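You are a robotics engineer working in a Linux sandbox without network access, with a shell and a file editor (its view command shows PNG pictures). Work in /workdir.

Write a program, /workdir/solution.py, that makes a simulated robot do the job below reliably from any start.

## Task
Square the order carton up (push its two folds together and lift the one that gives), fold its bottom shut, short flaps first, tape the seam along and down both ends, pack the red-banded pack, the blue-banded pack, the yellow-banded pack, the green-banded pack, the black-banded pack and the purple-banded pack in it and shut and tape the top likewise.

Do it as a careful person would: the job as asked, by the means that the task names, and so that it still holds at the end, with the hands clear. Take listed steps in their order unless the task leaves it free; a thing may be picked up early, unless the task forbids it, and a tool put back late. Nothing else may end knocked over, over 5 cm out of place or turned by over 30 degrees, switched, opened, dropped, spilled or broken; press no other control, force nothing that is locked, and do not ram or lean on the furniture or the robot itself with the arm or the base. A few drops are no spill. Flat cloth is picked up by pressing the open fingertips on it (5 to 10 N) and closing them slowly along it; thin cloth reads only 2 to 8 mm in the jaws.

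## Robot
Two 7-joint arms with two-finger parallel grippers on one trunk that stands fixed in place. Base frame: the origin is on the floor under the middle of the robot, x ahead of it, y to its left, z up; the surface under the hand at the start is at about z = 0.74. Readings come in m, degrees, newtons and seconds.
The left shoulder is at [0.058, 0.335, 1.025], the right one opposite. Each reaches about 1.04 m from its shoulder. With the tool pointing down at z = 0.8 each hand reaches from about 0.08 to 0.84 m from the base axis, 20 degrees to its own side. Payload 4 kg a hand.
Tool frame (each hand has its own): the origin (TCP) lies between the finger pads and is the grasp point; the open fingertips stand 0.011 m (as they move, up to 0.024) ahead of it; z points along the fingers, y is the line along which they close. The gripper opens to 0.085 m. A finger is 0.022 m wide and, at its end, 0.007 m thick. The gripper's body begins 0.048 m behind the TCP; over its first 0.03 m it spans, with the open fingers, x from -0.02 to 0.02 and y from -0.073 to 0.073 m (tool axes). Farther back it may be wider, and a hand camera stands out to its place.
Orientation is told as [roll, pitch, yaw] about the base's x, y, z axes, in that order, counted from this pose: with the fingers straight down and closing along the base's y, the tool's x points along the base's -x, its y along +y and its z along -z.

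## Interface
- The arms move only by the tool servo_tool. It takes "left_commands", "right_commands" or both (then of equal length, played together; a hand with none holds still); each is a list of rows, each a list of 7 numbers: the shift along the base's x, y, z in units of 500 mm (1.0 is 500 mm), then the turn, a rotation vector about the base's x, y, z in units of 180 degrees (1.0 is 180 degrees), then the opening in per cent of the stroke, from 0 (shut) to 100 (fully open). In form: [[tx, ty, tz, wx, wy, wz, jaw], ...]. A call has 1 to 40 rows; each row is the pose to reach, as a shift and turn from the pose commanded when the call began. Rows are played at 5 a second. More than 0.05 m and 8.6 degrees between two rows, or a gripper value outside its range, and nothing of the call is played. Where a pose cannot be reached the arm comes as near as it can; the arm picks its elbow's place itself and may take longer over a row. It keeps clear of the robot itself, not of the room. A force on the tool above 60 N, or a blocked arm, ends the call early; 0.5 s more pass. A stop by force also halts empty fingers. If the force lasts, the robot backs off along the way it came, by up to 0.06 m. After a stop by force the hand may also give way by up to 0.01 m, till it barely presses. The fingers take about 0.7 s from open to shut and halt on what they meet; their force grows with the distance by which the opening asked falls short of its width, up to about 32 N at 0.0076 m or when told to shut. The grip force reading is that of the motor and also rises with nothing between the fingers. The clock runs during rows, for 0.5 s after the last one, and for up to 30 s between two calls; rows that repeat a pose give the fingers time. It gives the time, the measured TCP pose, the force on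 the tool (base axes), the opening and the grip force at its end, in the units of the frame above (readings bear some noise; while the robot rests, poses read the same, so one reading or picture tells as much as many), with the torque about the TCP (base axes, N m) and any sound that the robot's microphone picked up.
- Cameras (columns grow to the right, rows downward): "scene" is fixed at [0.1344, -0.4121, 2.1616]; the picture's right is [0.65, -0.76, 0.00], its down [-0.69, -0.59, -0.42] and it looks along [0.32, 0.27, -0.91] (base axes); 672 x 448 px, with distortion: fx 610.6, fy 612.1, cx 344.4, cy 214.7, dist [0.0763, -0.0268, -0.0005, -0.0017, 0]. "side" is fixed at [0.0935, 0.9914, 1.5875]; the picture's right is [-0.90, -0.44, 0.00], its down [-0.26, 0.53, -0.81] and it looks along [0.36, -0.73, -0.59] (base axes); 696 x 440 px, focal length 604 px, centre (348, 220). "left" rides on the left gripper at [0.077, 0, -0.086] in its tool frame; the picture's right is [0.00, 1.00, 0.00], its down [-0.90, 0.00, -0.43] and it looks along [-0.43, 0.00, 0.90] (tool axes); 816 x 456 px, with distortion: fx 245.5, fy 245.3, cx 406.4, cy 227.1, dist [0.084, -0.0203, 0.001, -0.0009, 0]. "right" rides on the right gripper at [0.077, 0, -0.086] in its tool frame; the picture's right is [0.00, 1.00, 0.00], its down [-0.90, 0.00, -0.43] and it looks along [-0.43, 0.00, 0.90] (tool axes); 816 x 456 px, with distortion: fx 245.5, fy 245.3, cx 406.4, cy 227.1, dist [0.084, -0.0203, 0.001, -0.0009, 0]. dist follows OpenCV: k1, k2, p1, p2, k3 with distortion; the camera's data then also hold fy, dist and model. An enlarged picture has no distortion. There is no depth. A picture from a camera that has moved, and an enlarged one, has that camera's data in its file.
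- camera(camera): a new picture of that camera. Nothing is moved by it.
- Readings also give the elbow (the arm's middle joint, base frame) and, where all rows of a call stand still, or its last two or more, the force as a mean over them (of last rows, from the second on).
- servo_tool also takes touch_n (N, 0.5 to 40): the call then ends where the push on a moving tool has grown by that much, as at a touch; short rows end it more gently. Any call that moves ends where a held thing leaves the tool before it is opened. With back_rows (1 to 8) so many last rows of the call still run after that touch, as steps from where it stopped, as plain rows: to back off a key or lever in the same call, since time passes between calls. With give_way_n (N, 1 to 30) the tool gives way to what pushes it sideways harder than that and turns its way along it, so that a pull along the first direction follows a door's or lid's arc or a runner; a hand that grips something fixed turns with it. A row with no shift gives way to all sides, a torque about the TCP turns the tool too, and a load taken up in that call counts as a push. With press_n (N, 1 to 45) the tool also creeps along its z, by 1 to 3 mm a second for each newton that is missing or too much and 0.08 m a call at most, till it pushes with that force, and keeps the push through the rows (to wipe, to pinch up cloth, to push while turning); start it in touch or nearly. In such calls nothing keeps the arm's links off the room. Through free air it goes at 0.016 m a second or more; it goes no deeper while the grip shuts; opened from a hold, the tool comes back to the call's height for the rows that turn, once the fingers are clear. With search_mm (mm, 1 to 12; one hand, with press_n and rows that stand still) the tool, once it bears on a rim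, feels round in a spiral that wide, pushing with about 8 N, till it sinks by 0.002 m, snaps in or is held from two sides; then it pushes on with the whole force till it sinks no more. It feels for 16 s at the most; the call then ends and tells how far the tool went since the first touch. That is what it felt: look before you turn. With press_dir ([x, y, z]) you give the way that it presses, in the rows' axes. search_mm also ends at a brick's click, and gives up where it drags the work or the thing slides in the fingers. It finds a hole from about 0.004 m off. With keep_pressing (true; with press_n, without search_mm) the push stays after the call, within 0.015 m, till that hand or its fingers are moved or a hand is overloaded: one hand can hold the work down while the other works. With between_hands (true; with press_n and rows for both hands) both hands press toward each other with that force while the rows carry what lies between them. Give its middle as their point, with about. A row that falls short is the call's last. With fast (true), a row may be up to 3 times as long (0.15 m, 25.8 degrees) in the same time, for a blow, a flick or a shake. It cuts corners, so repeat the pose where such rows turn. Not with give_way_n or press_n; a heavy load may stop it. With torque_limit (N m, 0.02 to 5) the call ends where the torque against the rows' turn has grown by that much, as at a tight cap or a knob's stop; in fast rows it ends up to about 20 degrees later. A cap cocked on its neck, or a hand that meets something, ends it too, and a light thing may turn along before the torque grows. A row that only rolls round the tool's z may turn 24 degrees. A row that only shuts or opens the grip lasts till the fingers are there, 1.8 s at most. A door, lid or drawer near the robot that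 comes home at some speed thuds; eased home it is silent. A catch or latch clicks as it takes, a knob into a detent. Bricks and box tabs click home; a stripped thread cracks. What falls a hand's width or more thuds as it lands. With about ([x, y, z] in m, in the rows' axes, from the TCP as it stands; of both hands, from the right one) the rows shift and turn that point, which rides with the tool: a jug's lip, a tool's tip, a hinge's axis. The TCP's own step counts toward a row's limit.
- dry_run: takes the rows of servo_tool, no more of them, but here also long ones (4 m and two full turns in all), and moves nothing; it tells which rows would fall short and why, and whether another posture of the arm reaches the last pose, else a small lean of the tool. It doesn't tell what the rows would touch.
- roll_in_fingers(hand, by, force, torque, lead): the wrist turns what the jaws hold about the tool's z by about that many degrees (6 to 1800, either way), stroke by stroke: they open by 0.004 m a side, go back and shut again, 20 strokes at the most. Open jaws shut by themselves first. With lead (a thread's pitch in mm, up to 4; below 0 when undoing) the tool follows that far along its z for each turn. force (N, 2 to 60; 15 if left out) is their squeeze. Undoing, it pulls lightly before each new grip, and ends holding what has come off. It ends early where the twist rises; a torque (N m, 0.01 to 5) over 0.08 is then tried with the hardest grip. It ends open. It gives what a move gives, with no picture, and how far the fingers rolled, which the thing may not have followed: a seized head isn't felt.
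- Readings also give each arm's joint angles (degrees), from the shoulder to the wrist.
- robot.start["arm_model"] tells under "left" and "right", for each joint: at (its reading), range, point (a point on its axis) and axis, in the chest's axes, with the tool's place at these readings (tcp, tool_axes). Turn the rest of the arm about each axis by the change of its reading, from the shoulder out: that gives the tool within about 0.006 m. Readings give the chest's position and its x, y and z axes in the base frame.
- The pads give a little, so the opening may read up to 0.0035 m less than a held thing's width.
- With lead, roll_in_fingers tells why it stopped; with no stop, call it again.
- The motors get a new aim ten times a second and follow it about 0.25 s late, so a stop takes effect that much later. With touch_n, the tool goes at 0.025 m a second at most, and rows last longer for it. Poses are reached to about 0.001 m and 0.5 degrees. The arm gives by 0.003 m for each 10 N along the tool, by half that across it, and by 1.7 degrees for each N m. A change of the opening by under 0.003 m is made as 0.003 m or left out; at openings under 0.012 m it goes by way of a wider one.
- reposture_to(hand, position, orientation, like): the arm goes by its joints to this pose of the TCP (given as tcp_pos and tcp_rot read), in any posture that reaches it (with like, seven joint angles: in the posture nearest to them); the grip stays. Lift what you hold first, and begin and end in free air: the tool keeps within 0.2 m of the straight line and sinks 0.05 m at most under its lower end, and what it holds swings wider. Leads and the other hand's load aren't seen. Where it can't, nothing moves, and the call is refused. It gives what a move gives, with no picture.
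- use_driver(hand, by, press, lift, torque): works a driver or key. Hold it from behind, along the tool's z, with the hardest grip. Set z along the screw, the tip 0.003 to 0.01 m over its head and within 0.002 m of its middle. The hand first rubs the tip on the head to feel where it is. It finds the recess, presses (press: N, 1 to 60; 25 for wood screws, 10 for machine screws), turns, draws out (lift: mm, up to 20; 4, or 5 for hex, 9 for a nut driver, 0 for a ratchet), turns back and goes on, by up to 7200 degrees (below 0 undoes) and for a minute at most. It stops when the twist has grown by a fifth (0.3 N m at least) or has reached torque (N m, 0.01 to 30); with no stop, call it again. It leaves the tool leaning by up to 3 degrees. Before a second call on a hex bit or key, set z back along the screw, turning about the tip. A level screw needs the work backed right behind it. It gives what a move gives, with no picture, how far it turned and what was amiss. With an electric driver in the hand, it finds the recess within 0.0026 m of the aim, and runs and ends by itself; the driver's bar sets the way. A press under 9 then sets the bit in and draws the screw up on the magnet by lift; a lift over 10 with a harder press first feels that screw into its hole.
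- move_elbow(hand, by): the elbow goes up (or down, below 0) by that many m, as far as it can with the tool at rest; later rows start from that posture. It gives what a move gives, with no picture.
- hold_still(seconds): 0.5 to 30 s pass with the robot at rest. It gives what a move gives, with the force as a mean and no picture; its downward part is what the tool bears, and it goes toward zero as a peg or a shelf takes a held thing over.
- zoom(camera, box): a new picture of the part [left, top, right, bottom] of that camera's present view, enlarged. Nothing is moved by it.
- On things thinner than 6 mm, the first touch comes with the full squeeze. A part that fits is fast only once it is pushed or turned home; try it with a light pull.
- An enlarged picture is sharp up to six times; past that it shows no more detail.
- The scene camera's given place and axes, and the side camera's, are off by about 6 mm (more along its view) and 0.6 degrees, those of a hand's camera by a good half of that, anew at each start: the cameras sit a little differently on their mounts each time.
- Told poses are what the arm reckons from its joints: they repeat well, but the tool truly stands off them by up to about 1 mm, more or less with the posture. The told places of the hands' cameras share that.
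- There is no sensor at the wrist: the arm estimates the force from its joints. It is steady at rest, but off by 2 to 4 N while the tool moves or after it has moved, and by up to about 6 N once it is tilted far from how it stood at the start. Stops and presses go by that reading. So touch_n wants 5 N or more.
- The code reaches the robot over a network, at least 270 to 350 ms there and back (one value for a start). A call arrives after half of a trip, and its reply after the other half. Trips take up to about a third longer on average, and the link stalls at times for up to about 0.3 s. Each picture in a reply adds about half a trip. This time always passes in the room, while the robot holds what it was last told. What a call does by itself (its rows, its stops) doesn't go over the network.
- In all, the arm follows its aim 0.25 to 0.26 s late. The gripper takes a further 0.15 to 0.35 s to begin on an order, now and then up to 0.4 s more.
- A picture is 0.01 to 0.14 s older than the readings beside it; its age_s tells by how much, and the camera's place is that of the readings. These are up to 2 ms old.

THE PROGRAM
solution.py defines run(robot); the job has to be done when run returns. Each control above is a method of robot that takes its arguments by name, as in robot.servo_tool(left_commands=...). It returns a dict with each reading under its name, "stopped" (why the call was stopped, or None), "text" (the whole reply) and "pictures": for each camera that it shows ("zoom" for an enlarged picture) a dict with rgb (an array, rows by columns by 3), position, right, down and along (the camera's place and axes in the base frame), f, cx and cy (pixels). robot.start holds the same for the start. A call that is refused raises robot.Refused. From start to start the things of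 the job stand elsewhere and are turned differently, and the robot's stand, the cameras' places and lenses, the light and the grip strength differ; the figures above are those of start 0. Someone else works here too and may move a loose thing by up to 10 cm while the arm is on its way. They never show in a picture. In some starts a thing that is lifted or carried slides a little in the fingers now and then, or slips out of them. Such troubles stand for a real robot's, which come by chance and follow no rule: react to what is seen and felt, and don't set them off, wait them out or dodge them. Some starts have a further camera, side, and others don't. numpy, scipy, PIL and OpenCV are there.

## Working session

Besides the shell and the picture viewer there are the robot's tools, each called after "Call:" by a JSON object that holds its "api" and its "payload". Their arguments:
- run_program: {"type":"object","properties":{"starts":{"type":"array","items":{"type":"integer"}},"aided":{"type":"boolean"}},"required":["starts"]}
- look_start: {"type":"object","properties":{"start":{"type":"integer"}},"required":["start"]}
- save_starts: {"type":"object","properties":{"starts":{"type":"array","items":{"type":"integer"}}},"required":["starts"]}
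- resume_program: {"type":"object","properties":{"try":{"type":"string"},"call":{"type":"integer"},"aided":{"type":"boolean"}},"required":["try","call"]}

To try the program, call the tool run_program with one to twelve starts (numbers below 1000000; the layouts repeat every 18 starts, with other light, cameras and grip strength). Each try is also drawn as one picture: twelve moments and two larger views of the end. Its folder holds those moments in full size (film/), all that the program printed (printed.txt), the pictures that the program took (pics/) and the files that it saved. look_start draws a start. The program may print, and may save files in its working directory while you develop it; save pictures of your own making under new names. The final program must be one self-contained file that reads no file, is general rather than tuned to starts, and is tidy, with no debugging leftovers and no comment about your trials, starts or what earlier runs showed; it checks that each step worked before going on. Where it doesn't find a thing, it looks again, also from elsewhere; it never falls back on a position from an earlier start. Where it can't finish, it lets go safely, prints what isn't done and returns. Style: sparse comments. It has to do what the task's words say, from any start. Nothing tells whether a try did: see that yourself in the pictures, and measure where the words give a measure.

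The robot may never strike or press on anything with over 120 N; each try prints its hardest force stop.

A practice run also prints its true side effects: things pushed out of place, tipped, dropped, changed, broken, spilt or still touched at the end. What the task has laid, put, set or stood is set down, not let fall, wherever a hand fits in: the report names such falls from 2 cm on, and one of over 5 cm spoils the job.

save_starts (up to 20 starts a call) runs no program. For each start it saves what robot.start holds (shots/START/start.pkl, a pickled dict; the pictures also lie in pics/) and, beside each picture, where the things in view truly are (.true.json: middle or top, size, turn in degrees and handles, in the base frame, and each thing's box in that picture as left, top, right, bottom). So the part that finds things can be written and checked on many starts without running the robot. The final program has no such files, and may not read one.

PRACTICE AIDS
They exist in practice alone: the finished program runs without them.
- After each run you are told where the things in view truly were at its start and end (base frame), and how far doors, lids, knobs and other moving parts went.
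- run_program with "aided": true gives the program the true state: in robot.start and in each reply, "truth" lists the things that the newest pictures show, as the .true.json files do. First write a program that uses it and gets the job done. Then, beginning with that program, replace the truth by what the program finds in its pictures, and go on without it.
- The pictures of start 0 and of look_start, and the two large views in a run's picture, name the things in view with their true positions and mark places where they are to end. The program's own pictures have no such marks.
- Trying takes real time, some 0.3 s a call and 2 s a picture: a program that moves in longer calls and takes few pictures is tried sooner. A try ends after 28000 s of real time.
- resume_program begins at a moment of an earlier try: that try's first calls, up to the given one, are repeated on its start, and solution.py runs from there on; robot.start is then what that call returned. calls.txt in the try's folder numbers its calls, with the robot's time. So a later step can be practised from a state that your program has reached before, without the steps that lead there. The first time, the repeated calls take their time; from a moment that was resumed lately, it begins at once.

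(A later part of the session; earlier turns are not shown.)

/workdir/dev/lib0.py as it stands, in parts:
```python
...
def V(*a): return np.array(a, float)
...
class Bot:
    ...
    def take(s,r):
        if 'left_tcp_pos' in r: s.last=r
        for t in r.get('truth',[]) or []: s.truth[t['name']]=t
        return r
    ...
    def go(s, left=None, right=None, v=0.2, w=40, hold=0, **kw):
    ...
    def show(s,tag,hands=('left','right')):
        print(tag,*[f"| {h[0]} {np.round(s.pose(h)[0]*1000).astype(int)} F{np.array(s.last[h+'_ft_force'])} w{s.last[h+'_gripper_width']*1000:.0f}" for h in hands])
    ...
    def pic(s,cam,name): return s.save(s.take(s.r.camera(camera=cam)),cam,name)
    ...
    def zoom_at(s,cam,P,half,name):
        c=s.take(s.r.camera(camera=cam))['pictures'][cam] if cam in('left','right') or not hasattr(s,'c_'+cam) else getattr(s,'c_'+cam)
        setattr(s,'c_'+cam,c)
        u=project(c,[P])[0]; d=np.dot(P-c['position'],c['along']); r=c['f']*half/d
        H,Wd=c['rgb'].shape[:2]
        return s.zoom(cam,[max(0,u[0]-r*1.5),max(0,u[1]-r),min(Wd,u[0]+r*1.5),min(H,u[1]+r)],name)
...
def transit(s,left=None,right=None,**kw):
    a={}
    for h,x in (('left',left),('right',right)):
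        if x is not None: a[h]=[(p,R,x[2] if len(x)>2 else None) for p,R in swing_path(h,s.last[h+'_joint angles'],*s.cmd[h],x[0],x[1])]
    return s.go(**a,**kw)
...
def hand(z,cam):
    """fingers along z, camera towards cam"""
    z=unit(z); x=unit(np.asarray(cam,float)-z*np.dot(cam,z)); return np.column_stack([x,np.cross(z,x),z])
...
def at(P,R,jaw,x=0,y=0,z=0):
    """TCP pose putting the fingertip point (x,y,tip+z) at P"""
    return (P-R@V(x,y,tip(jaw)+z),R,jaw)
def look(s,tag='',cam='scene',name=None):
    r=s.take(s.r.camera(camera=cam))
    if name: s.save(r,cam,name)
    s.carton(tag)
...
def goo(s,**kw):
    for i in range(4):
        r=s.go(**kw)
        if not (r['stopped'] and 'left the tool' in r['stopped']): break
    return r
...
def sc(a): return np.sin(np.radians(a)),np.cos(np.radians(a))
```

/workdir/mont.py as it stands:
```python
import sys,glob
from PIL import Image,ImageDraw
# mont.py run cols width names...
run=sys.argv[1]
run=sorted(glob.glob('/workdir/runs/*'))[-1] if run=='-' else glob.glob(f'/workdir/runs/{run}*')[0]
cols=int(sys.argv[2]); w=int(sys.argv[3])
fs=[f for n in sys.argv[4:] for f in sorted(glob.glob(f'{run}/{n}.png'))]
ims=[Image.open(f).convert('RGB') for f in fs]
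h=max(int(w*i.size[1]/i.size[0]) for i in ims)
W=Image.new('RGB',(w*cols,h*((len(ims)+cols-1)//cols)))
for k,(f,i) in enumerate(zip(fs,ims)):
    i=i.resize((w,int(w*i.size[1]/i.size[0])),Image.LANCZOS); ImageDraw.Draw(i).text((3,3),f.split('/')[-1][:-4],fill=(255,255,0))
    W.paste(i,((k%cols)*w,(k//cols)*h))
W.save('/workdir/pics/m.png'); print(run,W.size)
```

View /workdir/pics/m.png

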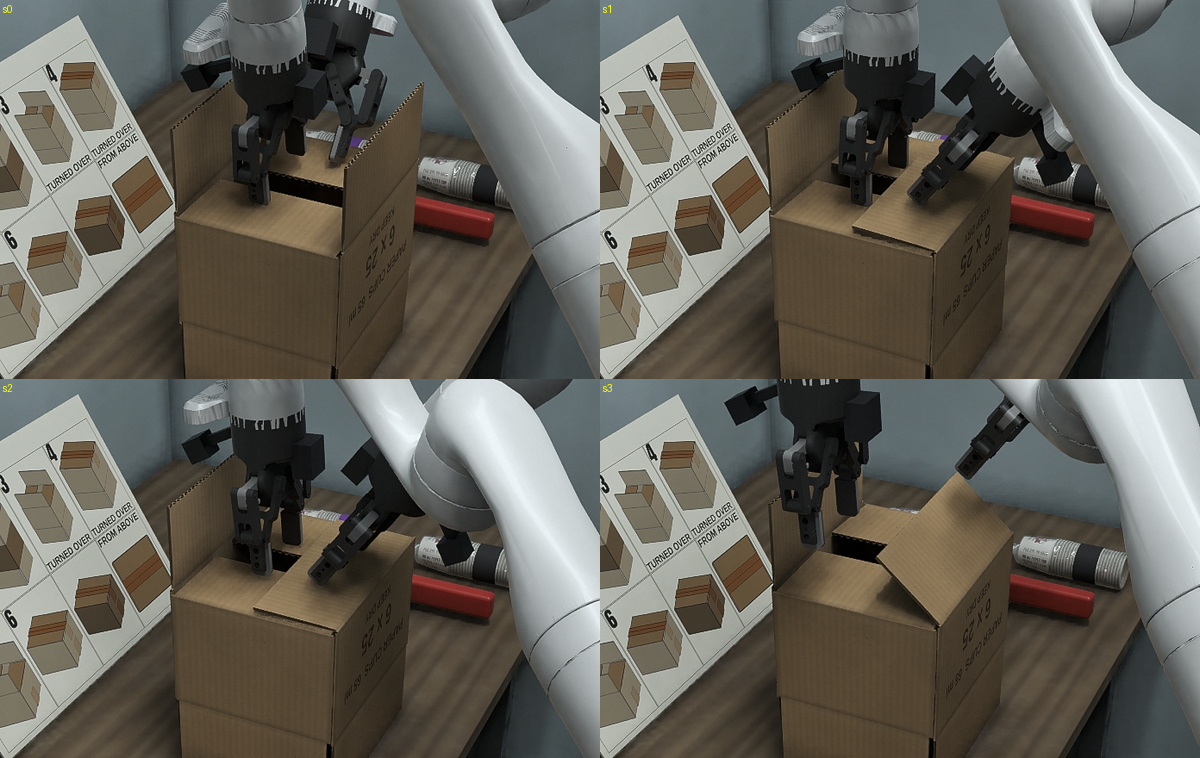

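```bash
cd /workdir; sed -n '96,108p' runs/017*/calls.txt | tr '\n' ';'
./mk <<'E'
def run(robot):
    b=Bot(robot)
    O=V(0.570,-0.052,0.967)
    def flap(n,half,a,r,dz=0,off=0.002):
        s,c=sc(a); return O+n*half+dz*Z+r*(Z*c-n*s)+off*(n*c+Z*s)
    def lean(n,t): s,c=sc(t); return -n*s-Z*c
    def B(n,half,a,t,r,dz=0,off=0.002,d=0*X,jaw=80):
        return at(flap(n,half,a,r,dz,off)+d,hand(lean(n,t),n),jaw,-0.011*np.clip((90-t-a)/10,-1,1))
    def F(a,off=0.002): return B(-X,0.0916,a,35,0.07-0.022*np.clip((a-45)/20,0,1),0,off)
    def K(a,off=0.002): return at(flap(X,0.0916,a,0.075,0,off),hand(lean(Y,35),X),0,-0.011,-0.007)
    p,R,j=K(0,0.02)
    b.goo(left=[(b.cmd['left'][0]+0.04*Z,),(b.cmd['left'][0]+0.125*Z,R,0),(p+0.04*Z,R,j),(p,R,j)],right=F(94)); b.show('behind'); b.look(); print(b.last['left_joint angles'])
    for aa in ((0,15,30),(45,60),(75,92)):
        b.goo(left=[K(a) for a in aa],v=0.08); b.show(aa); b.look()
    b.goo(left=[K(a) for a in (75,60,45,30)],right=[F(a) for a in (75,60,45,30)],v=0.08); b.look()
    b.go(left=(b.cmd['left'][0]+V(0,0.1,0.06),),right=(b.cmd['right'][0]+V(0,-0.15,0.06),))
    G=V(0.552,-0.392,0.769); R=hand(-Z,X)
    b.transit(right=(G+0.15*Z,R,70))
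    b.go(right=(G+0.002*Z,R,70)); b.go(right=(None,None,0)); b.show('grip'); print(b.last['right_gripper_force'])
    def gun(): b.look(); print(b.truth['red tape gun'],b.last['right_torque'])
    gun(); b.pic('right','s0')
    b.go(right=(G+0.1*Z,),v=0.1,hold=3); b.show('lift'); gun()
    b.take(robot.hold_still(seconds=5)); gun(); b.pic('right','s1')
E
```

```text
96 133.3 s servo_tool;97 135.6 s servo_tool;98 137.9 s servo_tool;99 138.3 s camera;100 140.2 s servo_tool;101 140.5 s camera;102 142.0 s servo_tool;103 142.4 s camera;104 143.0 s zoom;105 145.3 s servo_tool;106 145.7 s camera;107 147.4 s servo_tool;108 147.8 s camera;
```

Call:
{"api": "resume_program", "payload": {"try": "017_start0", "call": 102, "aided": true}}

```text
start 0: the program ran to its end; ended at 181 s after 22 calls; force stops 0; side effects: order gun is still touched; picture: runs/018_start0/film.png
truly, at the start (base frame, m): order carton middle [0.595, 0.02, 0.742], turned -90.0 degrees; red-banded pack middle [0.457, 0.276, 0.765], turned 0.0 degrees; order carton inside top [0.533, 0.02, 0.833], turned -90.0 degrees; blue-banded pack middle [0.542, 0.276, 0.765], turned 0.0 degrees; yellow-banded pack middle [0.627, 0.276, 0.765], turned 0.0 degrees; green-banded pack middle [0.712, 0.276, 0.765], turned 0.0 degrees; black-banded pack middle [0.515, -0.51, 0.765], turned 90.0 degrees; purple-banded pack middle [0.725, -0.51, 0.765], turned 90.0 degrees; order carton back bottom flap middle [0.481, -0.16, 0.752], turned to 0.0 degrees (shut 90.0, open 0.0); order carton back wall middle [0.595, -0.16, 0.752], turned to 178.0 degrees (shut 90.0, open 0.0); red tape gun middle [0.594, -0.374, 0.769], turned 0.0 degrees; order carton left bottom flap middle [0.485, 0.04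, 0.749], turned to 0.0 degrees (shut 90.0, open 0.0); order carton left wall middle [0.595, 0.04, 0.749], turned to 2.0 degrees (shut 90.0, open 0.0); order carton front bottom flap middle [0.481, 0.02, 0.742], turned to 0.0 degrees (shut 90.0, open 0.0); order carton back top flap middle [0.709, -0.16, 0.752], turned to 0.0 degrees (shut 90.0, open 0.0); order carton left top flap middle [0.705, 0.04, 0.749], turned to 0.0 degrees (shut 90.0, open 0.0)
truly, at the end (base frame, m): order carton middle [0.479, -0.052, 0.899], turned -90.0 degrees; red-banded pack middle [0.457, 0.276, 0.765], turned 0.0 degrees; blue-banded pack middle [0.542, 0.276, 0.765], turned 0.0 degrees; yellow-banded pack middle [0.627, 0.276, 0.765], turned 0.0 degrees; green-banded pack middle [0.712, 0.276, 0.765], turned 0.0 degrees; black-banded pack middle [0.515, -0.51, 0.765], turned 90.0 degrees; purple-banded pack middle [0.725, -0.51, 0.765], turned 90.0 degrees; red tape gun middle [0.599, -0.376, 0.844], turned 0.0 degrees; order carton back bottom flap middle [0.63, -0.054, 1.0], turned to 44.6 degrees (shut 90.0, open 0.0); order carton left bottom flap middle [0.57, 0.013, 0.965], turned to 88.1 degrees (shut 90.0, open 0.0); order carton front bottom flap middle [0.515, -0.052, 0.995], turned to 51.9 degrees (shut 90.0, open 0.0); order carton left wall middle [0.57, 0.059, 0.899], turned to 89.3 degrees (shut 90.0, open 0.0); order carton right wall middle [0.571, -0.165, 0.899], turned to 89.3 degrees (shut 90.0, open 0.0); order carton right bottom flap middle [0.571, -0.119, 0.965], turned to 87.7 degrees (shut 90.0, open 0.0); order carton right top flap middle [0.571, -0.165, 0.789], turned to -0.0 degrees (shut 90.0, open 0.0); order carton back wall middle [0.662, -0.053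, 0.899], turned to 90.7 degrees (shut 90.0, open 0.0)
truly, parts that move: order carton back bottom flap turns from 90 (shut) to 0 (open) degrees: 0 at the start, -0.7 to 88.5 on the way, 44.6 at the end; order carton back wall turns from 90 (shut) to 0 (open) degrees: 178 at the start, 90.6 to 178 on the way, 90.7 at the end; order carton left bottom flap turns from 90 (shut) to 0 (open) degrees: 0 at the start, 0 to 92.2 on the way, 88.1 at the end; order carton left wall turns from 90 (shut) to 0 (open) degrees: 2 at the start, 2 to 89.4 on the way, 89.3 at the end; order carton front bottom flap turns from 90 (shut) to 0 (open) degrees: 0 at the start, 0 to 90.3 on the way, 51.9 at the end; order carton back top flap turns from 90 (shut) to 0 (open) degrees: 0 at the start, 0 to 4.5 on the way, 2.1 at the end; order carton left top flap turns from 90 (shut) to 0 (open) degrees: 0 at the start, 0 to 0 on the way, 0 at the end; order carton right bottom flap turns from 90 (shut) to 0 (open) degrees: -0 at the start, -0 to 91.5 on the way, 87.7 at the end
  !resync left 0.036 0.2 
  text: ['left hand out of reach, approached as far as the arm can: row 9 (row 9: joint 4 at its end (1 is at the shoulder); short by 0.007 m and 0.0 degrees)']
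behind | l [ 687  -44 1101] F[ 3.7  0.4 -3.1] w0 | r [526 -52 988] F[-2.3 -1.6 12.5] w70
  C  [0.481, -0.052, 0.899] -90.0 90 bbf=-0.7 btf=3.4 bw=90.9 fbf=90.0 ftf=-1.5 lbf=89.7 lw=89.1 rbf=89.7 rw=89.1
[17.0, 62.3, -14.4, 2.9, -19.6, 100.6, -28.4]
(0, 15, 30) | l [ 639  -43 1058] F[ 7.1 -1.5 -0.3] w0 | r [524 -52 988] F[-4.8  1.4 12.1] w70
  C  [0.478, -0.052, 0.899] -90.0 90 bbf=27.2 btf=3.4 bw=90.9 fbf=90.3 lbf=90.0 lw=89.1 rbf=90.0 rw=89.1
(45, 60) | l [ 610  -43 1032] F[6.2 0.7 1.4] w0 | r [524 -52 988] F[-4.1  0.9 11.6] w70
  C  [0.479, -0.052, 0.899] -90.0 90 bbf=56.5 btf=3.4 bw=90.9 fbf=90.3 lbf=90.0 lw=89.1 rbf=90.0 rw=89.1
(75, 92) | l [598 -44 993] F[3.7 0.1 1.6] w0 | r [525 -52 988] F[-2.7  0.  11.4] w70
  C  [0.48, -0.052, 0.899] -90.0 90 bbf=88.5 btf=3.4 bw=90.9 fbf=90.3 ftf=-1.1 lbf=90.0 lw=89.1 rbf=90.0 rw=89.1
  !resync left 0.036 0.1 stopped in row 5 (right hand): the held thing left the tool; the comma
  !resync right 0.0334 0.6 stopped in row 5 (right hand): the held thing left the tool; the comma
  C  [0.479, -0.052, 0.899] -90.0 90 bbf=44.6 btf=2.1 bw=90.7 fbf=51.9 lbf=88.1 lw=89.3 rbf=87.7 rw=89.3
grip | l [ 637   56 1116] F[ 2.   0.4 -0.3] w0 | r [ 551 -392  771] F[-0.8  1.  -0.5] w22
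31.6
  C  [0.479, -0.052, 0.899] -90.0 90 bbf=44.6 btf=2.1 bw=90.7 fbf=51.9 lbf=88.1 lw=89.3 rbf=87.7 rw=89.3
{'name': 'red tape gun', 'centre': [0.594, -0.375, 0.769], 'size': [0.307, 0.125, 0.058], 'yaw': 0.0, 'tilt': 0, 'foot_top_z': [0.74, 0.798], 'handles': [[0.5, -0.393, 0.769]]} [-0.13, -0.1, 0.11]
lift | l [ 637   56 1116] F[ 2.1  0.1 -0.4] w0 | r [ 552 -392  869] F[-1.2  1.6 -2.8] w22
  C  [0.479, -0.052, 0.899] -90.0 90 bbf=44.6 btf=2.1 bw=90.7 fbf=51.9 lbf=88.1 lw=89.3 rbf=87.7 rw=89.3
{'name': 'red tape gun', 'centre': [0.599, -0.376, 0.844], 'size': [0.307, 0.125, 0.058], 'yaw': 0.0, 'tilt': 33, 'foot_top_z': [0.735, 0.953], 'handles': [[0.521, -0.393, 0.896]]} [-0.29, -0.03, -0.01]
  C  [0.479, -0.052, 0.899] -90.0 90 bbf=44.6 btf=2.1 bw=90.7 fbf=51.9 lbf=88.1 lw=89.3 rbf=87.7 rw=89.3
{'name': 'red tape gun', 'centre': [0.599, -0.376, 0.844], 'size': [0.307, 0.125, 0.058], 'yaw': 0.0, 'tilt': 33, 'foot_top_z': [0.736, 0.953], 'handles': [[0.521, -0.393, 0.896]]} [-0.38, -0.02, 0.11]
```

```bash
cd /workdir; python3 mont.py - 2 600 's?'; tail -12 runs/018*/calls.txt| tr '\n' ';'
```

```text
/workdir/runs/018_start0 (1200, 335)
113 157.7 s camera;114 159.8 s servo_tool;115 165.5 s servo_tool;116 167.2 s servo_tool;117 169.3 s servo_tool;118 169.6 s camera;119 170.2 s camera;120 173.2 s servo_tool;121 173.5 s camera;122 179.6 s hold_still;123 179.9 s camera;124 180.5 s camera;
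```

View /workdir/pics/m.png

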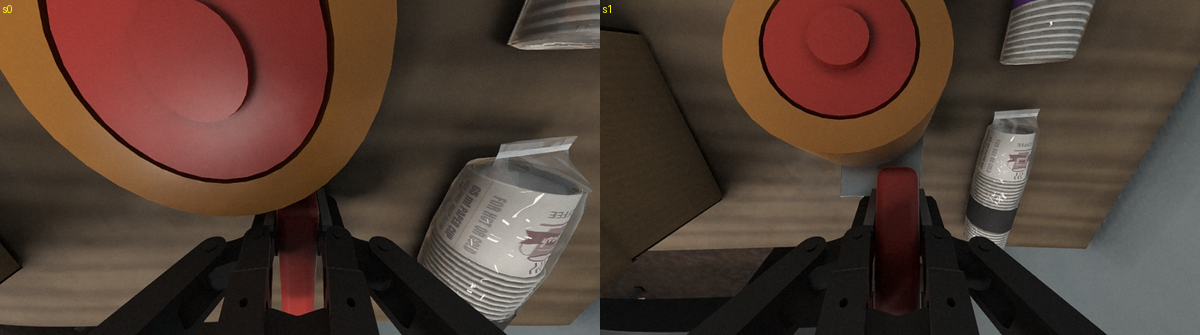

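```bash
cd /workdir; ./mk <<'E'
def run(robot):
    b=Bot(robot)
    def gun(t):
        b.take(robot.camera(camera='scene')); g=b.truth['red tape gun']; print(t,g['centre'],g['yaw'],g['tilt'],g['foot_top_z'],b.last['right_ft_force'],b.last['right_torque'],b.last['right_gripper_width'],b.last['right_gripper_force'])
    gun('')
    for dx,z,sl in ((0.058,0.767,0),(0.058,0.775,0),(0.058,0.779,0),(0.058,0.784,0),(0.058,0.790,0),(0.05,0.778,25),(0.045,0.775,45)):
        s,c=sc(sl); R=hand(V(s,0,-c),X)
        G=V(*b.truth['red tape gun']['handles'][0][:2],z)+dx*X
        b.go(right=(G,R,60)); b.go(right=(None,None,0),hold=2)
        b.go(right=(G+0.04*Z,),v=0.03,hold=3); gun((dx,z,sl))
        b.go(right=(G,),v=0.03); b.go(right=(None,None,60)); gun('   ')
    b.zoom_at('side',G,0.06,'s0')
E
```

```text
(no output)
```

Call:
{"api": "resume_program", "payload": {"try": "018_start0", "call": 115, "aided": true}}

```text
start 0: the program ran to its end; ended at 248 s after 52 calls; force stops 0; side effects: none; picture: runs/019_start0/film.png
truly, at the start (base frame, m): order carton middle [0.595, 0.02, 0.742], turned -90.0 degrees; red-banded pack middle [0.457, 0.276, 0.765], turned 0.0 degrees; order carton inside top [0.533, 0.02, 0.833], turned -90.0 degrees; blue-banded pack middle [0.542, 0.276, 0.765], turned 0.0 degrees; yellow-banded pack middle [0.627, 0.276, 0.765], turned 0.0 degrees; green-banded pack middle [0.712, 0.276, 0.765], turned 0.0 degrees; black-banded pack middle [0.515, -0.51, 0.765], turned 90.0 degrees; purple-banded pack middle [0.725, -0.51, 0.765], turned 90.0 degrees; order carton back bottom flap middle [0.481, -0.16, 0.752], turned to 0.0 degrees (shut 90.0, open 0.0); order carton back wall middle [0.595, -0.16, 0.752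], turned to 178.0 degrees (shut 90.0, open 0.0); red tape gun middle [0.594, -0.374, 0.769], turned 0.0 degrees; order carton left bottom flap middle [0.485, 0.04, 0.749], turned to 0.0 degrees (shut 90.0, open 0.0); order carton left wall middle [0.595, 0.04, 0.749], turned to 2.0 degrees (shut 90.0, open 0.0); order carton front bottom flap middle [0.481, 0.02, 0.742], turned to 0.0 degrees (shut 90.0, open 0.0); order carton back top flap middle [0.709, -0.16, 0.752], turned to 0.0 degrees (shut 90.0, open 0.0); order carton left top flap middle [0.705, 0.04, 0.749], turned to 0.0 degrees (shut 90.0, open 0.0)
truly, at the end (base frame, m): order carton middle [0.479, -0.052, 0.899], turned -90.0 degrees; red-banded pack middle [0.457, 0.276, 0.765], turned 0.0 degrees; order carton inside top [0.57, -0.052, 0.961], turned -90.0 degrees; blue-banded pack middle [0.542, 0.276, 0.765], turned 0.0 degrees; yellow-banded pack middle [0.627, 0.276, 0.765], turned 0.0 degrees; green-banded pack middle [0.712, 0.276, 0.765], turned 0.0 degrees; black-banded pack middle [0.515, -0.51, 0.765], turned 90.0 degrees; purple-banded pack middle [0.725, -0.51, 0.765], turned 90.0 degrees; red tape gun middle [0.597, -0.38, 0.769], turned 0.0 degrees; order carton back bottom flap middle [0.63, -0.054, 1.0], turned to 44.6 degrees (shut 90.0, open 0.0); order carton left bottom flap middle [0.57, 0.013, 0.965], turned to 88.1 degrees (shut 90.0, open 0.0); order carton front bottom flap middle [0.515, -0.052, 0.995], turned to 51.9 degrees (shut 90.0, open 0.0); order carton left wall middle [0.57, 0.059, 0.899], turned to 89.3 degrees (shut 90.0, open 0.0); order carton right top flap middle [0.571, -0.165, 0.789], turned to -0.0 degrees (shut 90.0, open 0.0); order carton right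 bottom flap middle [0.571, -0.119, 0.965], turned to 87.7 degrees (shut 90.0, open 0.0); order carton back wall middle [0.662, -0.053, 0.899], turned to 90.7 degrees (shut 90.0, open 0.0)
truly, parts that move: order carton back bottom flap turns from 90 (shut) to 0 (open) degrees: 0 at the start, -0.7 to 88.5 on the way, 44.6 at the end; order carton back wall turns from 90 (shut) to 0 (open) degrees: 178 at the start, 90.7 to 178 on the way, 90.7 at the end; order carton left bottom flap turns from 90 (shut) to 0 (open) degrees: 0 at the start, 0 to 92.1 on the way, 88.1 at the end; order carton left wall turns from 90 (shut) to 0 (open) degrees: 2 at the start, 2 to 89.3 on the way, 89.3 at the end; order carton front bottom flap turns from 90 (shut) to 0 (open) degrees: 0 at the start, 0 to 90.3 on the way, 51.9 at the end; order carton back top flap turns from 90 (shut) to 0 (open) degrees: 0 at the start, 0 to 3.4 on the way, 3.4 at the end; order carton left top flap turns from 90 (shut) to 0 (open) degrees: 0 at the start, 0 to 0 on the way, 0 at the end; order carton right bottom flap turns from 90 (shut) to 0 (open) degrees: 91.5 at the start, 87.7 to 91.5 on the way, 87.7 at the end
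 [0.594, -0.374, 0.769] 0.0 0 [0.74, 0.798] [-1.7, 1.1, 0.0] [-0.22, -0.15, 0.05] 0.0593 0.0
(0.058, 0.767, 0) [0.594, -0.376, 0.808] 0.0 1 [0.777, 0.839] [0.4, -0.3, -4.3] [-0.09, 0.02, -0.02] 0.0221 31.8
    [0.594, -0.375, 0.769] 0.0 0 [0.74, 0.798] [-0.8, 0.5, 1.8] [-0.03, 0.16, 0.13] 0.0516 0.1
(0.058, 0.775, 0) [0.595, -0.376, 0.808] 0.0 0 [0.778, 0.838] [-0.4, 0.3, -4.2] [-0.18, 0.25, -0.18] 0.0221 32.1
    [0.595, -0.376, 0.769] 0.0 0 [0.74, 0.798] [-0.6, 1.6, 0.5] [-0.28, 0.02, 0.17] 0.0516 0.1
(0.058, 0.779, 0) [0.595, -0.378, 0.792] 0.0 9 [0.738, 0.845] [-0.1, -0.1, -1.8] [-0.04, 0.04, 0.18] 0.0221 31.9
    [0.596, -0.377, 0.769] 0.0 0 [0.74, 0.798] [-0.1, -0.3, -0.2] [0.04, 0.13, 0.12] 0.0516 0.1
(0.058, 0.784, 0) [0.596, -0.377, 0.809] 0.0 0 [0.779, 0.838] [-1.1, -0.1, -3.3] [-0.12, 0.06, -0.01] 0.0221 32.1
    [0.597, -0.378, 0.769] 0.0 0 [0.74, 0.798] [-0.7, 0.9, -0.2] [-0.16, -0.13, 0.01] 0.0516 0.0
(0.058, 0.79, 0) [0.596, -0.378, 0.809] 0.0 0 [0.779, 0.839] [-1.4, -0.2, -5.2] [-0.03, 0.11, -0.16] 0.0221 32.3
    [0.597, -0.379, 0.769] 0.0 0 [0.74, 0.798] [-1.8, 1.5, 0.1] [-0.23, -0.2, 0.16] 0.0516 0.0
(0.05, 0.778, 25) [0.597, -0.379, 0.809] 0.0 0 [0.779, 0.838] [-0.7, -0.3, -5.3] [0.03, 0.17, 0.06] 0.0221 31.6
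    [0.597, -0.38, 0.769] 0.0 0 [0.74, 0.798] [0.3, 0.0, -0.8] [0.09, 0.06, 0.15] 0.0516 0.0
(0.045, 0.775, 45) [0.596, -0.38, 0.809] 0.0 0 [0.779, 0.838] [-0.1, 0.6, -4.0] [0.0, 0.45, 0.02] 0.0221 31.6
    [0.597, -0.38, 0.769] 0.0 0 [0.74, 0.798] [-1.9, -0.6, 1.3] [0.06, -0.15, 0.2] 0.0516 0.0
```

```bash
cd /workdir && cat dev/lib0.py && ls runs | tail -5 && cat mk pr mont.py
```

```text
import numpy as np, cv2, json
from PIL import Image
from scipy.spatial.transform import Rotation as Rot
np.set_printoptions(precision=4, suppress=True, linewidth=200)
DOWN = np.diag([-1.0, 1.0, -1.0])
X, Y, Z = np.eye(3)
def V(*a): return np.array(a, float)
def unit(v): v=np.asarray(v,float); return v/np.linalg.norm(v)
def rot(ax, deg): return Rot.from_rotvec(unit(ax)*np.radians(deg)).as_matrix()
def rvec(R): return Rot.from_matrix(R).as_rotvec()
def frame(z, y):
    z=unit(z); y=unit(np.asarray(y,float)-z*np.dot(y,z)); return np.column_stack([np.cross(y,z),y,z])
class Bot:
    def __init__(s, robot):
        s.r=robot; s.truth={}
        st=robot.start
        if 'left_tcp_pos' not in st: st=robot.hold_still(seconds=0.5)
        s.take(st)
        s.cmd={h:s.pose(h) for h in ('left','right')}
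        s.jaw={h:min(100,st[h+'_gripper_width']/0.085*100) if st[h+'_gripper_force']<8 else 0 for h in ('left','right')}
    def take(s,r):
        if 'left_tcp_pos' in r: s.last=r
        for t in r.get('truth',[]) or []: s.truth[t['name']]=t
        return r
    def pose(s,h):
        return np.array(s.last[h+'_tcp_pos']), Rot.from_euler('xyz',s.last[h+'_tcp_rot'],degrees=True).as_matrix()@DOWN
    def force(s,h): return np.array(s.last[h+'_ft_force'])
    def go(s, left=None, right=None, v=0.2, w=40, hold=0, **kw):
        W={h:(x if isinstance(x,list) else [x]) for h,x in (('left',left),('right',right)) if x is not None}
        n=max(map(len,W.values()))
        cur={h:(*s.cmd[h],s.jaw[h]) for h in W}
        rows={h:[] for h in W}
        for i in range(n):
            tg={}
            for h in W:
                x=tuple(W[h][i]) if i<len(W[h]) else ()
                x=x+(None,)*(3-len(x))
                tg[h]=tuple(c if a is None else a for a,c in zip(x,cur[h]))
            k=max(1,*[int(np.ceil(max(np.linalg.norm(tg[h][0]-cur[h][0])/(v/5), np.degrees(np.linalg.norm(rvec(tg[h][1]@cur[h][1].T)))/(w/5))-1e-6)) for h in W])
            for h in W:
                p0,R0,j0=cur[h]; p1,R1,j1=tg[h]; rv=rvec(R1@R0.T)
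                for a in np.arange(1,k+1)/k:
                    rows[h].append((p0+a*(p1-p0),Rot.from_rotvec(a*rv).as_matrix()@R0,j1))
            cur=tg
        for h in W: rows[h]+= [rows[h][-1]]*hold
        N=len(next(iter(rows.values())))
        for i in range(0,N,40):
            a={h+'_commands':[[*map(float,(p-s.cmd[h][0])/0.5),*map(float,rvec(R@s.cmd[h][1].T)/np.pi),float(j)] for p,R,j in rows[h][i:i+40]] for h in W}
            r=s.take(s.r.servo_tool(**a,**kw))
            for h in W:
                p,R,j=rows[h][i:i+40][-1]; s.jaw[h]=j; s.cmd[h]=(p,R)
                pm,Rm=s.pose(h)
                e=np.linalg.norm(pm-p); ea=np.degrees(np.linalg.norm(rvec(Rm@R.T)))
                if r['stopped'] or (h+' hand out of reach') in r['text']:
                    print('  !resync',h,round(e,4),round(ea,1),(r['stopped'] or '')[:70]); s.cmd[h]=(pm,Rm)
            ex=[l for l in r['text'].split('\n') if not l.startswith(('t:','left_','right_','chest','truth','stops so')) and 'joints allow' not in l]
            ex=[l[:150] for l in ex if l!=r['stopped']]
            if ex: print('  text:',ex)
            if r['stopped']:
                s.cmd={h:s.pose(h) for h in s.cmd}; break
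        return r
    def show(s,tag,hands=('left','right')):
        print(tag,*[f"| {h[0]} {np.round(s.pose(h)[0]*1000).astype(int)} F{np.array(s.last[h+'_ft_force'])} w{s.last[h+'_gripper_width']*1000:.0f}" for h in hands])
    def save(s,r,k,name):
        p=r['pictures'][k]; Image.fromarray(p['rgb']).save(name+'.png')
        json.dump({a:(b.tolist() if hasattr(b,'tolist') else b) for a,b in p.items() if a!='rgb'},open(name+'.json','w'))
        return p
    def pic(s,cam,name): return s.save(s.take(s.r.camera(camera=cam)),cam,name)
    def zoom(s,cam,box,name): return s.save(s.take(s.r.zoom(camera=cam,box=[int(b) for b in box])),'zoom',name)
    def zoom_at(s,cam,P,half,name):
        c=s.take(s.r.camera(camera=cam))['pictures'][cam] if cam in('left','right') or not hasattr(s,'c_'+cam) else getattr(s,'c_'+cam)
        setattr(s,'c_'+cam,c)
        u=project(c,[P])[0]; d=np.dot(P-c['position'],c['along']); r=c['f']*half/d
        H,Wd=c['rgb'].shape[:2]
        return s.zoom(cam,[max(0,u[0]-r*1.5),max(0,u[1]-r),min(Wd,u[0]+r*1.5),min(H,u[1]+r)],name)
    def carton(s,tag=''):
        T=s.truth; c=T.get('order carton',{})
        print('  C',tag,c.get('centre'),c.get('yaw'),c.get('tilt'),' '.join(''.join(w[0] for w in k.split()[2:])+'=%.1f'%v['now'] for k,v in sorted(T.items()) if 'now' in v and 'carton' in k and abs(v['now'])>0.6))
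def project(c,P):
    P=np.asarray(P,float).reshape(-1,3)-np.asarray(c['position'])
    z=P@np.asarray(c['along']); x=P@np.asarray(c['right'])/z; y=P@np.asarray(c['down'])/z
    if c.get('dist') is not None:
        k1,k2,p1,p2,k3=c['dist']; r2=x*x+y*y; g=1+k1*r2+k2*r2*r2+k3*r2**3
        x,y=x*g+2*p1*x*y+p2*(r2+2*x*x),y*g+p1*(r2+2*y*y)+2*p2*x*y
    return np.column_stack([c['f']*x+c['cx'],c.get('fy',c['f'])*y+c['cy']])
def cam_pose(target, look, dist, right):
    """tool pose so that the hand camera looks at target along look"""
    a=unit(look); r=unit(right-a*np.dot(right,a)); d=np.cross(a,r)
    C=np.column_stack([V(0,1,0),V(-0.9022,0,-0.4313),V(-0.4313,0,0.9022)])
    R=np.column_stack([r,d,a])@C.T
    R=Rot.from_matrix(R).as_matrix()
    return target-a*dist-R@V(0.077,0,-0.086),R
AM={'left': {'at': [-17.77, 29.33, -52.24, 82.73, 23.1, 79.15, 144.84], 'range': [[-175.0, 175.0], [-126.0, 126.0], [-175.0, 175.0], [2.0, 145.0], [-175.0, 175.0], [-117.0, 117.0], [-175.0, 175.0]], 'point': [[0.06, 0.33, -0.1284], [0.0584, 0.3351, 0.0], [0.1545, 0.3726, 0.1834], [0.2497, 0.399, 0.3693], [0.414, 0.276, 0.3327], [0.4989, 0.2158, 0.3129], [0.4988, 0.2153, 0.1454]], 'axis': [[0.0, 0.0, -1.0], [-0.3052, 0.9523, 0.0], [0.4664, 0.1495, 0.8718], [0.4694, 0.7935, -0.3872], [0.8027, -0.5662, -0.1873], [0.5761, 0.8174, -0.002], [-0.0003, -0.0022, -1.0]], 'slides': [False, False, False, False, False, False, False], 'tcp': [0.4987, 0.215, 0.0034], 'tool_axes': [[-1.0, 0.0004, 0.0003], [0.0004, 1.0, -0.0022], [-0.0003, -0.0022, -1.0]]}, 'right': {'at': [-28.53, 33.15, -68.18, 84.94, 30.73, 82.55, 139.75], 'range': [[-175.0, 175.0], [-126.0, 126.0], [-175.0, 175.0], [2.0, 145.0], [-175.0, 175.0], [-117.0, 117.0], [-175.0, 175.0]], 'point': [[0.06, -0.33, -0.1284], [0.0574, -0.3347, 0.0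], [0.1555, -0.3953, 0.1761], [0.2533, -0.4458, 0.3555], [0.4078, -0.3077, 0.3319], [0.4878, -0.2396, 0.3183], [0.4877, -0.2392, 0.1508]], 'axis': [[0.0, 0.0, 1.0], [0.4777, 0.8785, 0.0], [-0.4805, 0.2612, -0.8372], [-0.5053, 0.6978, 0.5077], [-0.7564, -0.6413, 0.1286], [-0.6466, 0.7628, 0.0012], [-0.0001, -0.0017, 1.0]], 'slides': [False, False, False, False, False, False, False], 'tcp': [0.4877, -0.239, 0.0088], 'tool_axes': [[-1.0, -0.0007, -0.0001], [-0.0007, 1.0, 0.0017], [0.0001, 0.0017, -1.0]]}}
CHEST=V(0,0,1.0247)
def fk(h,q):
    m=AM[h]; R=np.eye(3); t=CHEST.copy(); P=[];A=[]
    for p,a,q0,qi in zip(m['point'],m['axis'],m['at'],q):
        p=np.array(p); P.append(R@p+t); A.append(R@unit(a)); Ri=rot(a,qi-q0); t=t+R@(p-Ri@p); R=R@Ri
    return R@np.array(m['tcp'])+t, R@np.array(m['tool_axes']).T, np.array(P), np.array(A)
def elbow_at(h,p,R,sw):
    sg=1 if h=='left' else -1
    S=V(0.058,0.335*sg,1.025); Wr=p-0.3095*R[:,2]; d=np.linalg.norm(Wr-S); u=(Wr-S)/d
    a=(0.4208**2-0.3143**2+d*d)/(2*d); r=np.sqrt(max(0.4208**2-a*a,1e-6))
    up=unit(Z-u*u[2]); out=np.cross(up,u)*sg
    return S+a*u+r*(np.cos(np.radians(sw))*up+np.sin(np.radians(sw))*out)
def ik(h,p,R,q,sw=20,n=30):
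    q=np.array(q,float); E=elbow_at(h,p,R,sw)
    for _ in range(n):
        pt,Rt,P,A=fk(h,q)
        J=np.vstack([np.cross(A,pt-P).T,0.3*A.T,0.1*(np.cross(A,P[3]-P)*(np.arange(7)<3)[:,None]).T])
        e=np.r_[p-pt,0.3*rvec(R@Rt.T),0.1*(E-P[3])]
        dq=np.linalg.solve(J.T@J+1e-5*np.eye(7),J.T@e); q+=np.degrees(dq*min(1,0.3/max(abs(dq).max(),1e-9)))
        if abs(dq).max()<1e-3: break
    return q,np.linalg.norm(e[:6])
def swing_path(h,q,p0,R0,p1,R1):
    z0,z1=R0[:,2],R1[:,2]; c=np.cross(z0,z1); ang=np.degrees(np.arctan2(np.linalg.norm(c),z0@z1))
    if ang<1e-3: c=X
    th=np.degrees(rvec((rot(c,ang)@R0).T@R1)[2]); best=None
    for t in (th,th-360*np.sign(th)):
        path=[(p0+a*(p1-p0),rot(c,a*ang)@R0@rot(Z,a*t)) for a in np.arange(1,9)/8]
        qq=q; worst=0
        for p,R in path: qq,_=ik(h,p,R,qq,n=8); worst=max(worst,abs(qq[6]))
        if best is None or worst<best[0]: best=(worst,path)
        if worst<172: break
    return best[1]
def transit(s,left=None,right=None,**kw):
    a={}
    for h,x in (('left',left),('right',right)):
        if x is not None: a[h]=[(p,R,x[2] if len(x)>2 else None) for p,R in swing_path(h,s.last[h+'_joint angles'],*s.cmd[h],x[0],x[1])]
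    return s.go(**a,**kw)
Bot.transit=transit
def hand(z,cam):
    """fingers along z, camera towards cam"""
    z=unit(z); x=unit(np.asarray(cam,float)-z*np.dot(cam,z)); return np.column_stack([x,np.cross(z,x),z])
def tip(jaw): return 0.0245-0.05715*(1-np.sqrt(1-((jaw*0.000425-0.005)/0.05715)**2))
def at(P,R,jaw,x=0,y=0,z=0):
    """TCP pose putting the fingertip point (x,y,tip+z) at P"""
    return (P-R@V(x,y,tip(jaw)+z),R,jaw)
def look(s,tag='',cam='scene',name=None):
    r=s.take(s.r.camera(camera=cam))
    if name: s.save(r,cam,name)
    s.carton(tag)
Bot.look=look

def goo(s,**kw):
    for i in range(4):
        r=s.go(**kw)
        if not (r['stopped'] and 'left the tool' in r['stopped']): break
    return r
Bot.goo=goo
def sc(a): return np.sin(np.radians(a)),np.cos(np.radians(a))
015_start0
016_start0
017_start0
018_start0
019_start0
#!/bin/bash
# usage: ./mk < experiment
cat /workdir/dev/lib0.py - > /workdir/solution.py; python3 -m py_compile /workdir/solution.py
#!/bin/bash
cat $(ls -d /workdir/runs/${1}* | tail -1)/printed.txt
import sys,glob
from PIL import Image,ImageDraw
# mont.py run cols width names...
run=sys.argv[1]
run=sorted(glob.glob('/workdir/runs/*'))[-1] if run=='-' else glob.glob(f'/workdir/runs/{run}*')[0]
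cols=int(sys.argv[2]); w=int(sys.argv[3])
fs=[f for n in sys.argv[4:] for f in sorted(glob.glob(f'{run}/{n}.png'))]
ims=[Image.open(f).convert('RGB') for f in fs]
h=max(int(w*i.size[1]/i.size[0]) for i in ims)
W=Image.new('RGB',(w*cols,h*((len(ims)+cols-1)//cols)))
for k,(f,i) in enumerate(zip(fs,ims)):
    i=i.resize((w,int(w*i.size[1]/i.size[0])),Image.LANCZOS); ImageDraw.Draw(i).text((3,3),f.split('/')[-1][:-4],fill=(255,255,0))
    W.paste(i,((k%cols)*w,(k//cols)*h))
W.save('/workdir/pics/m.png'); print(run,W.size)
```

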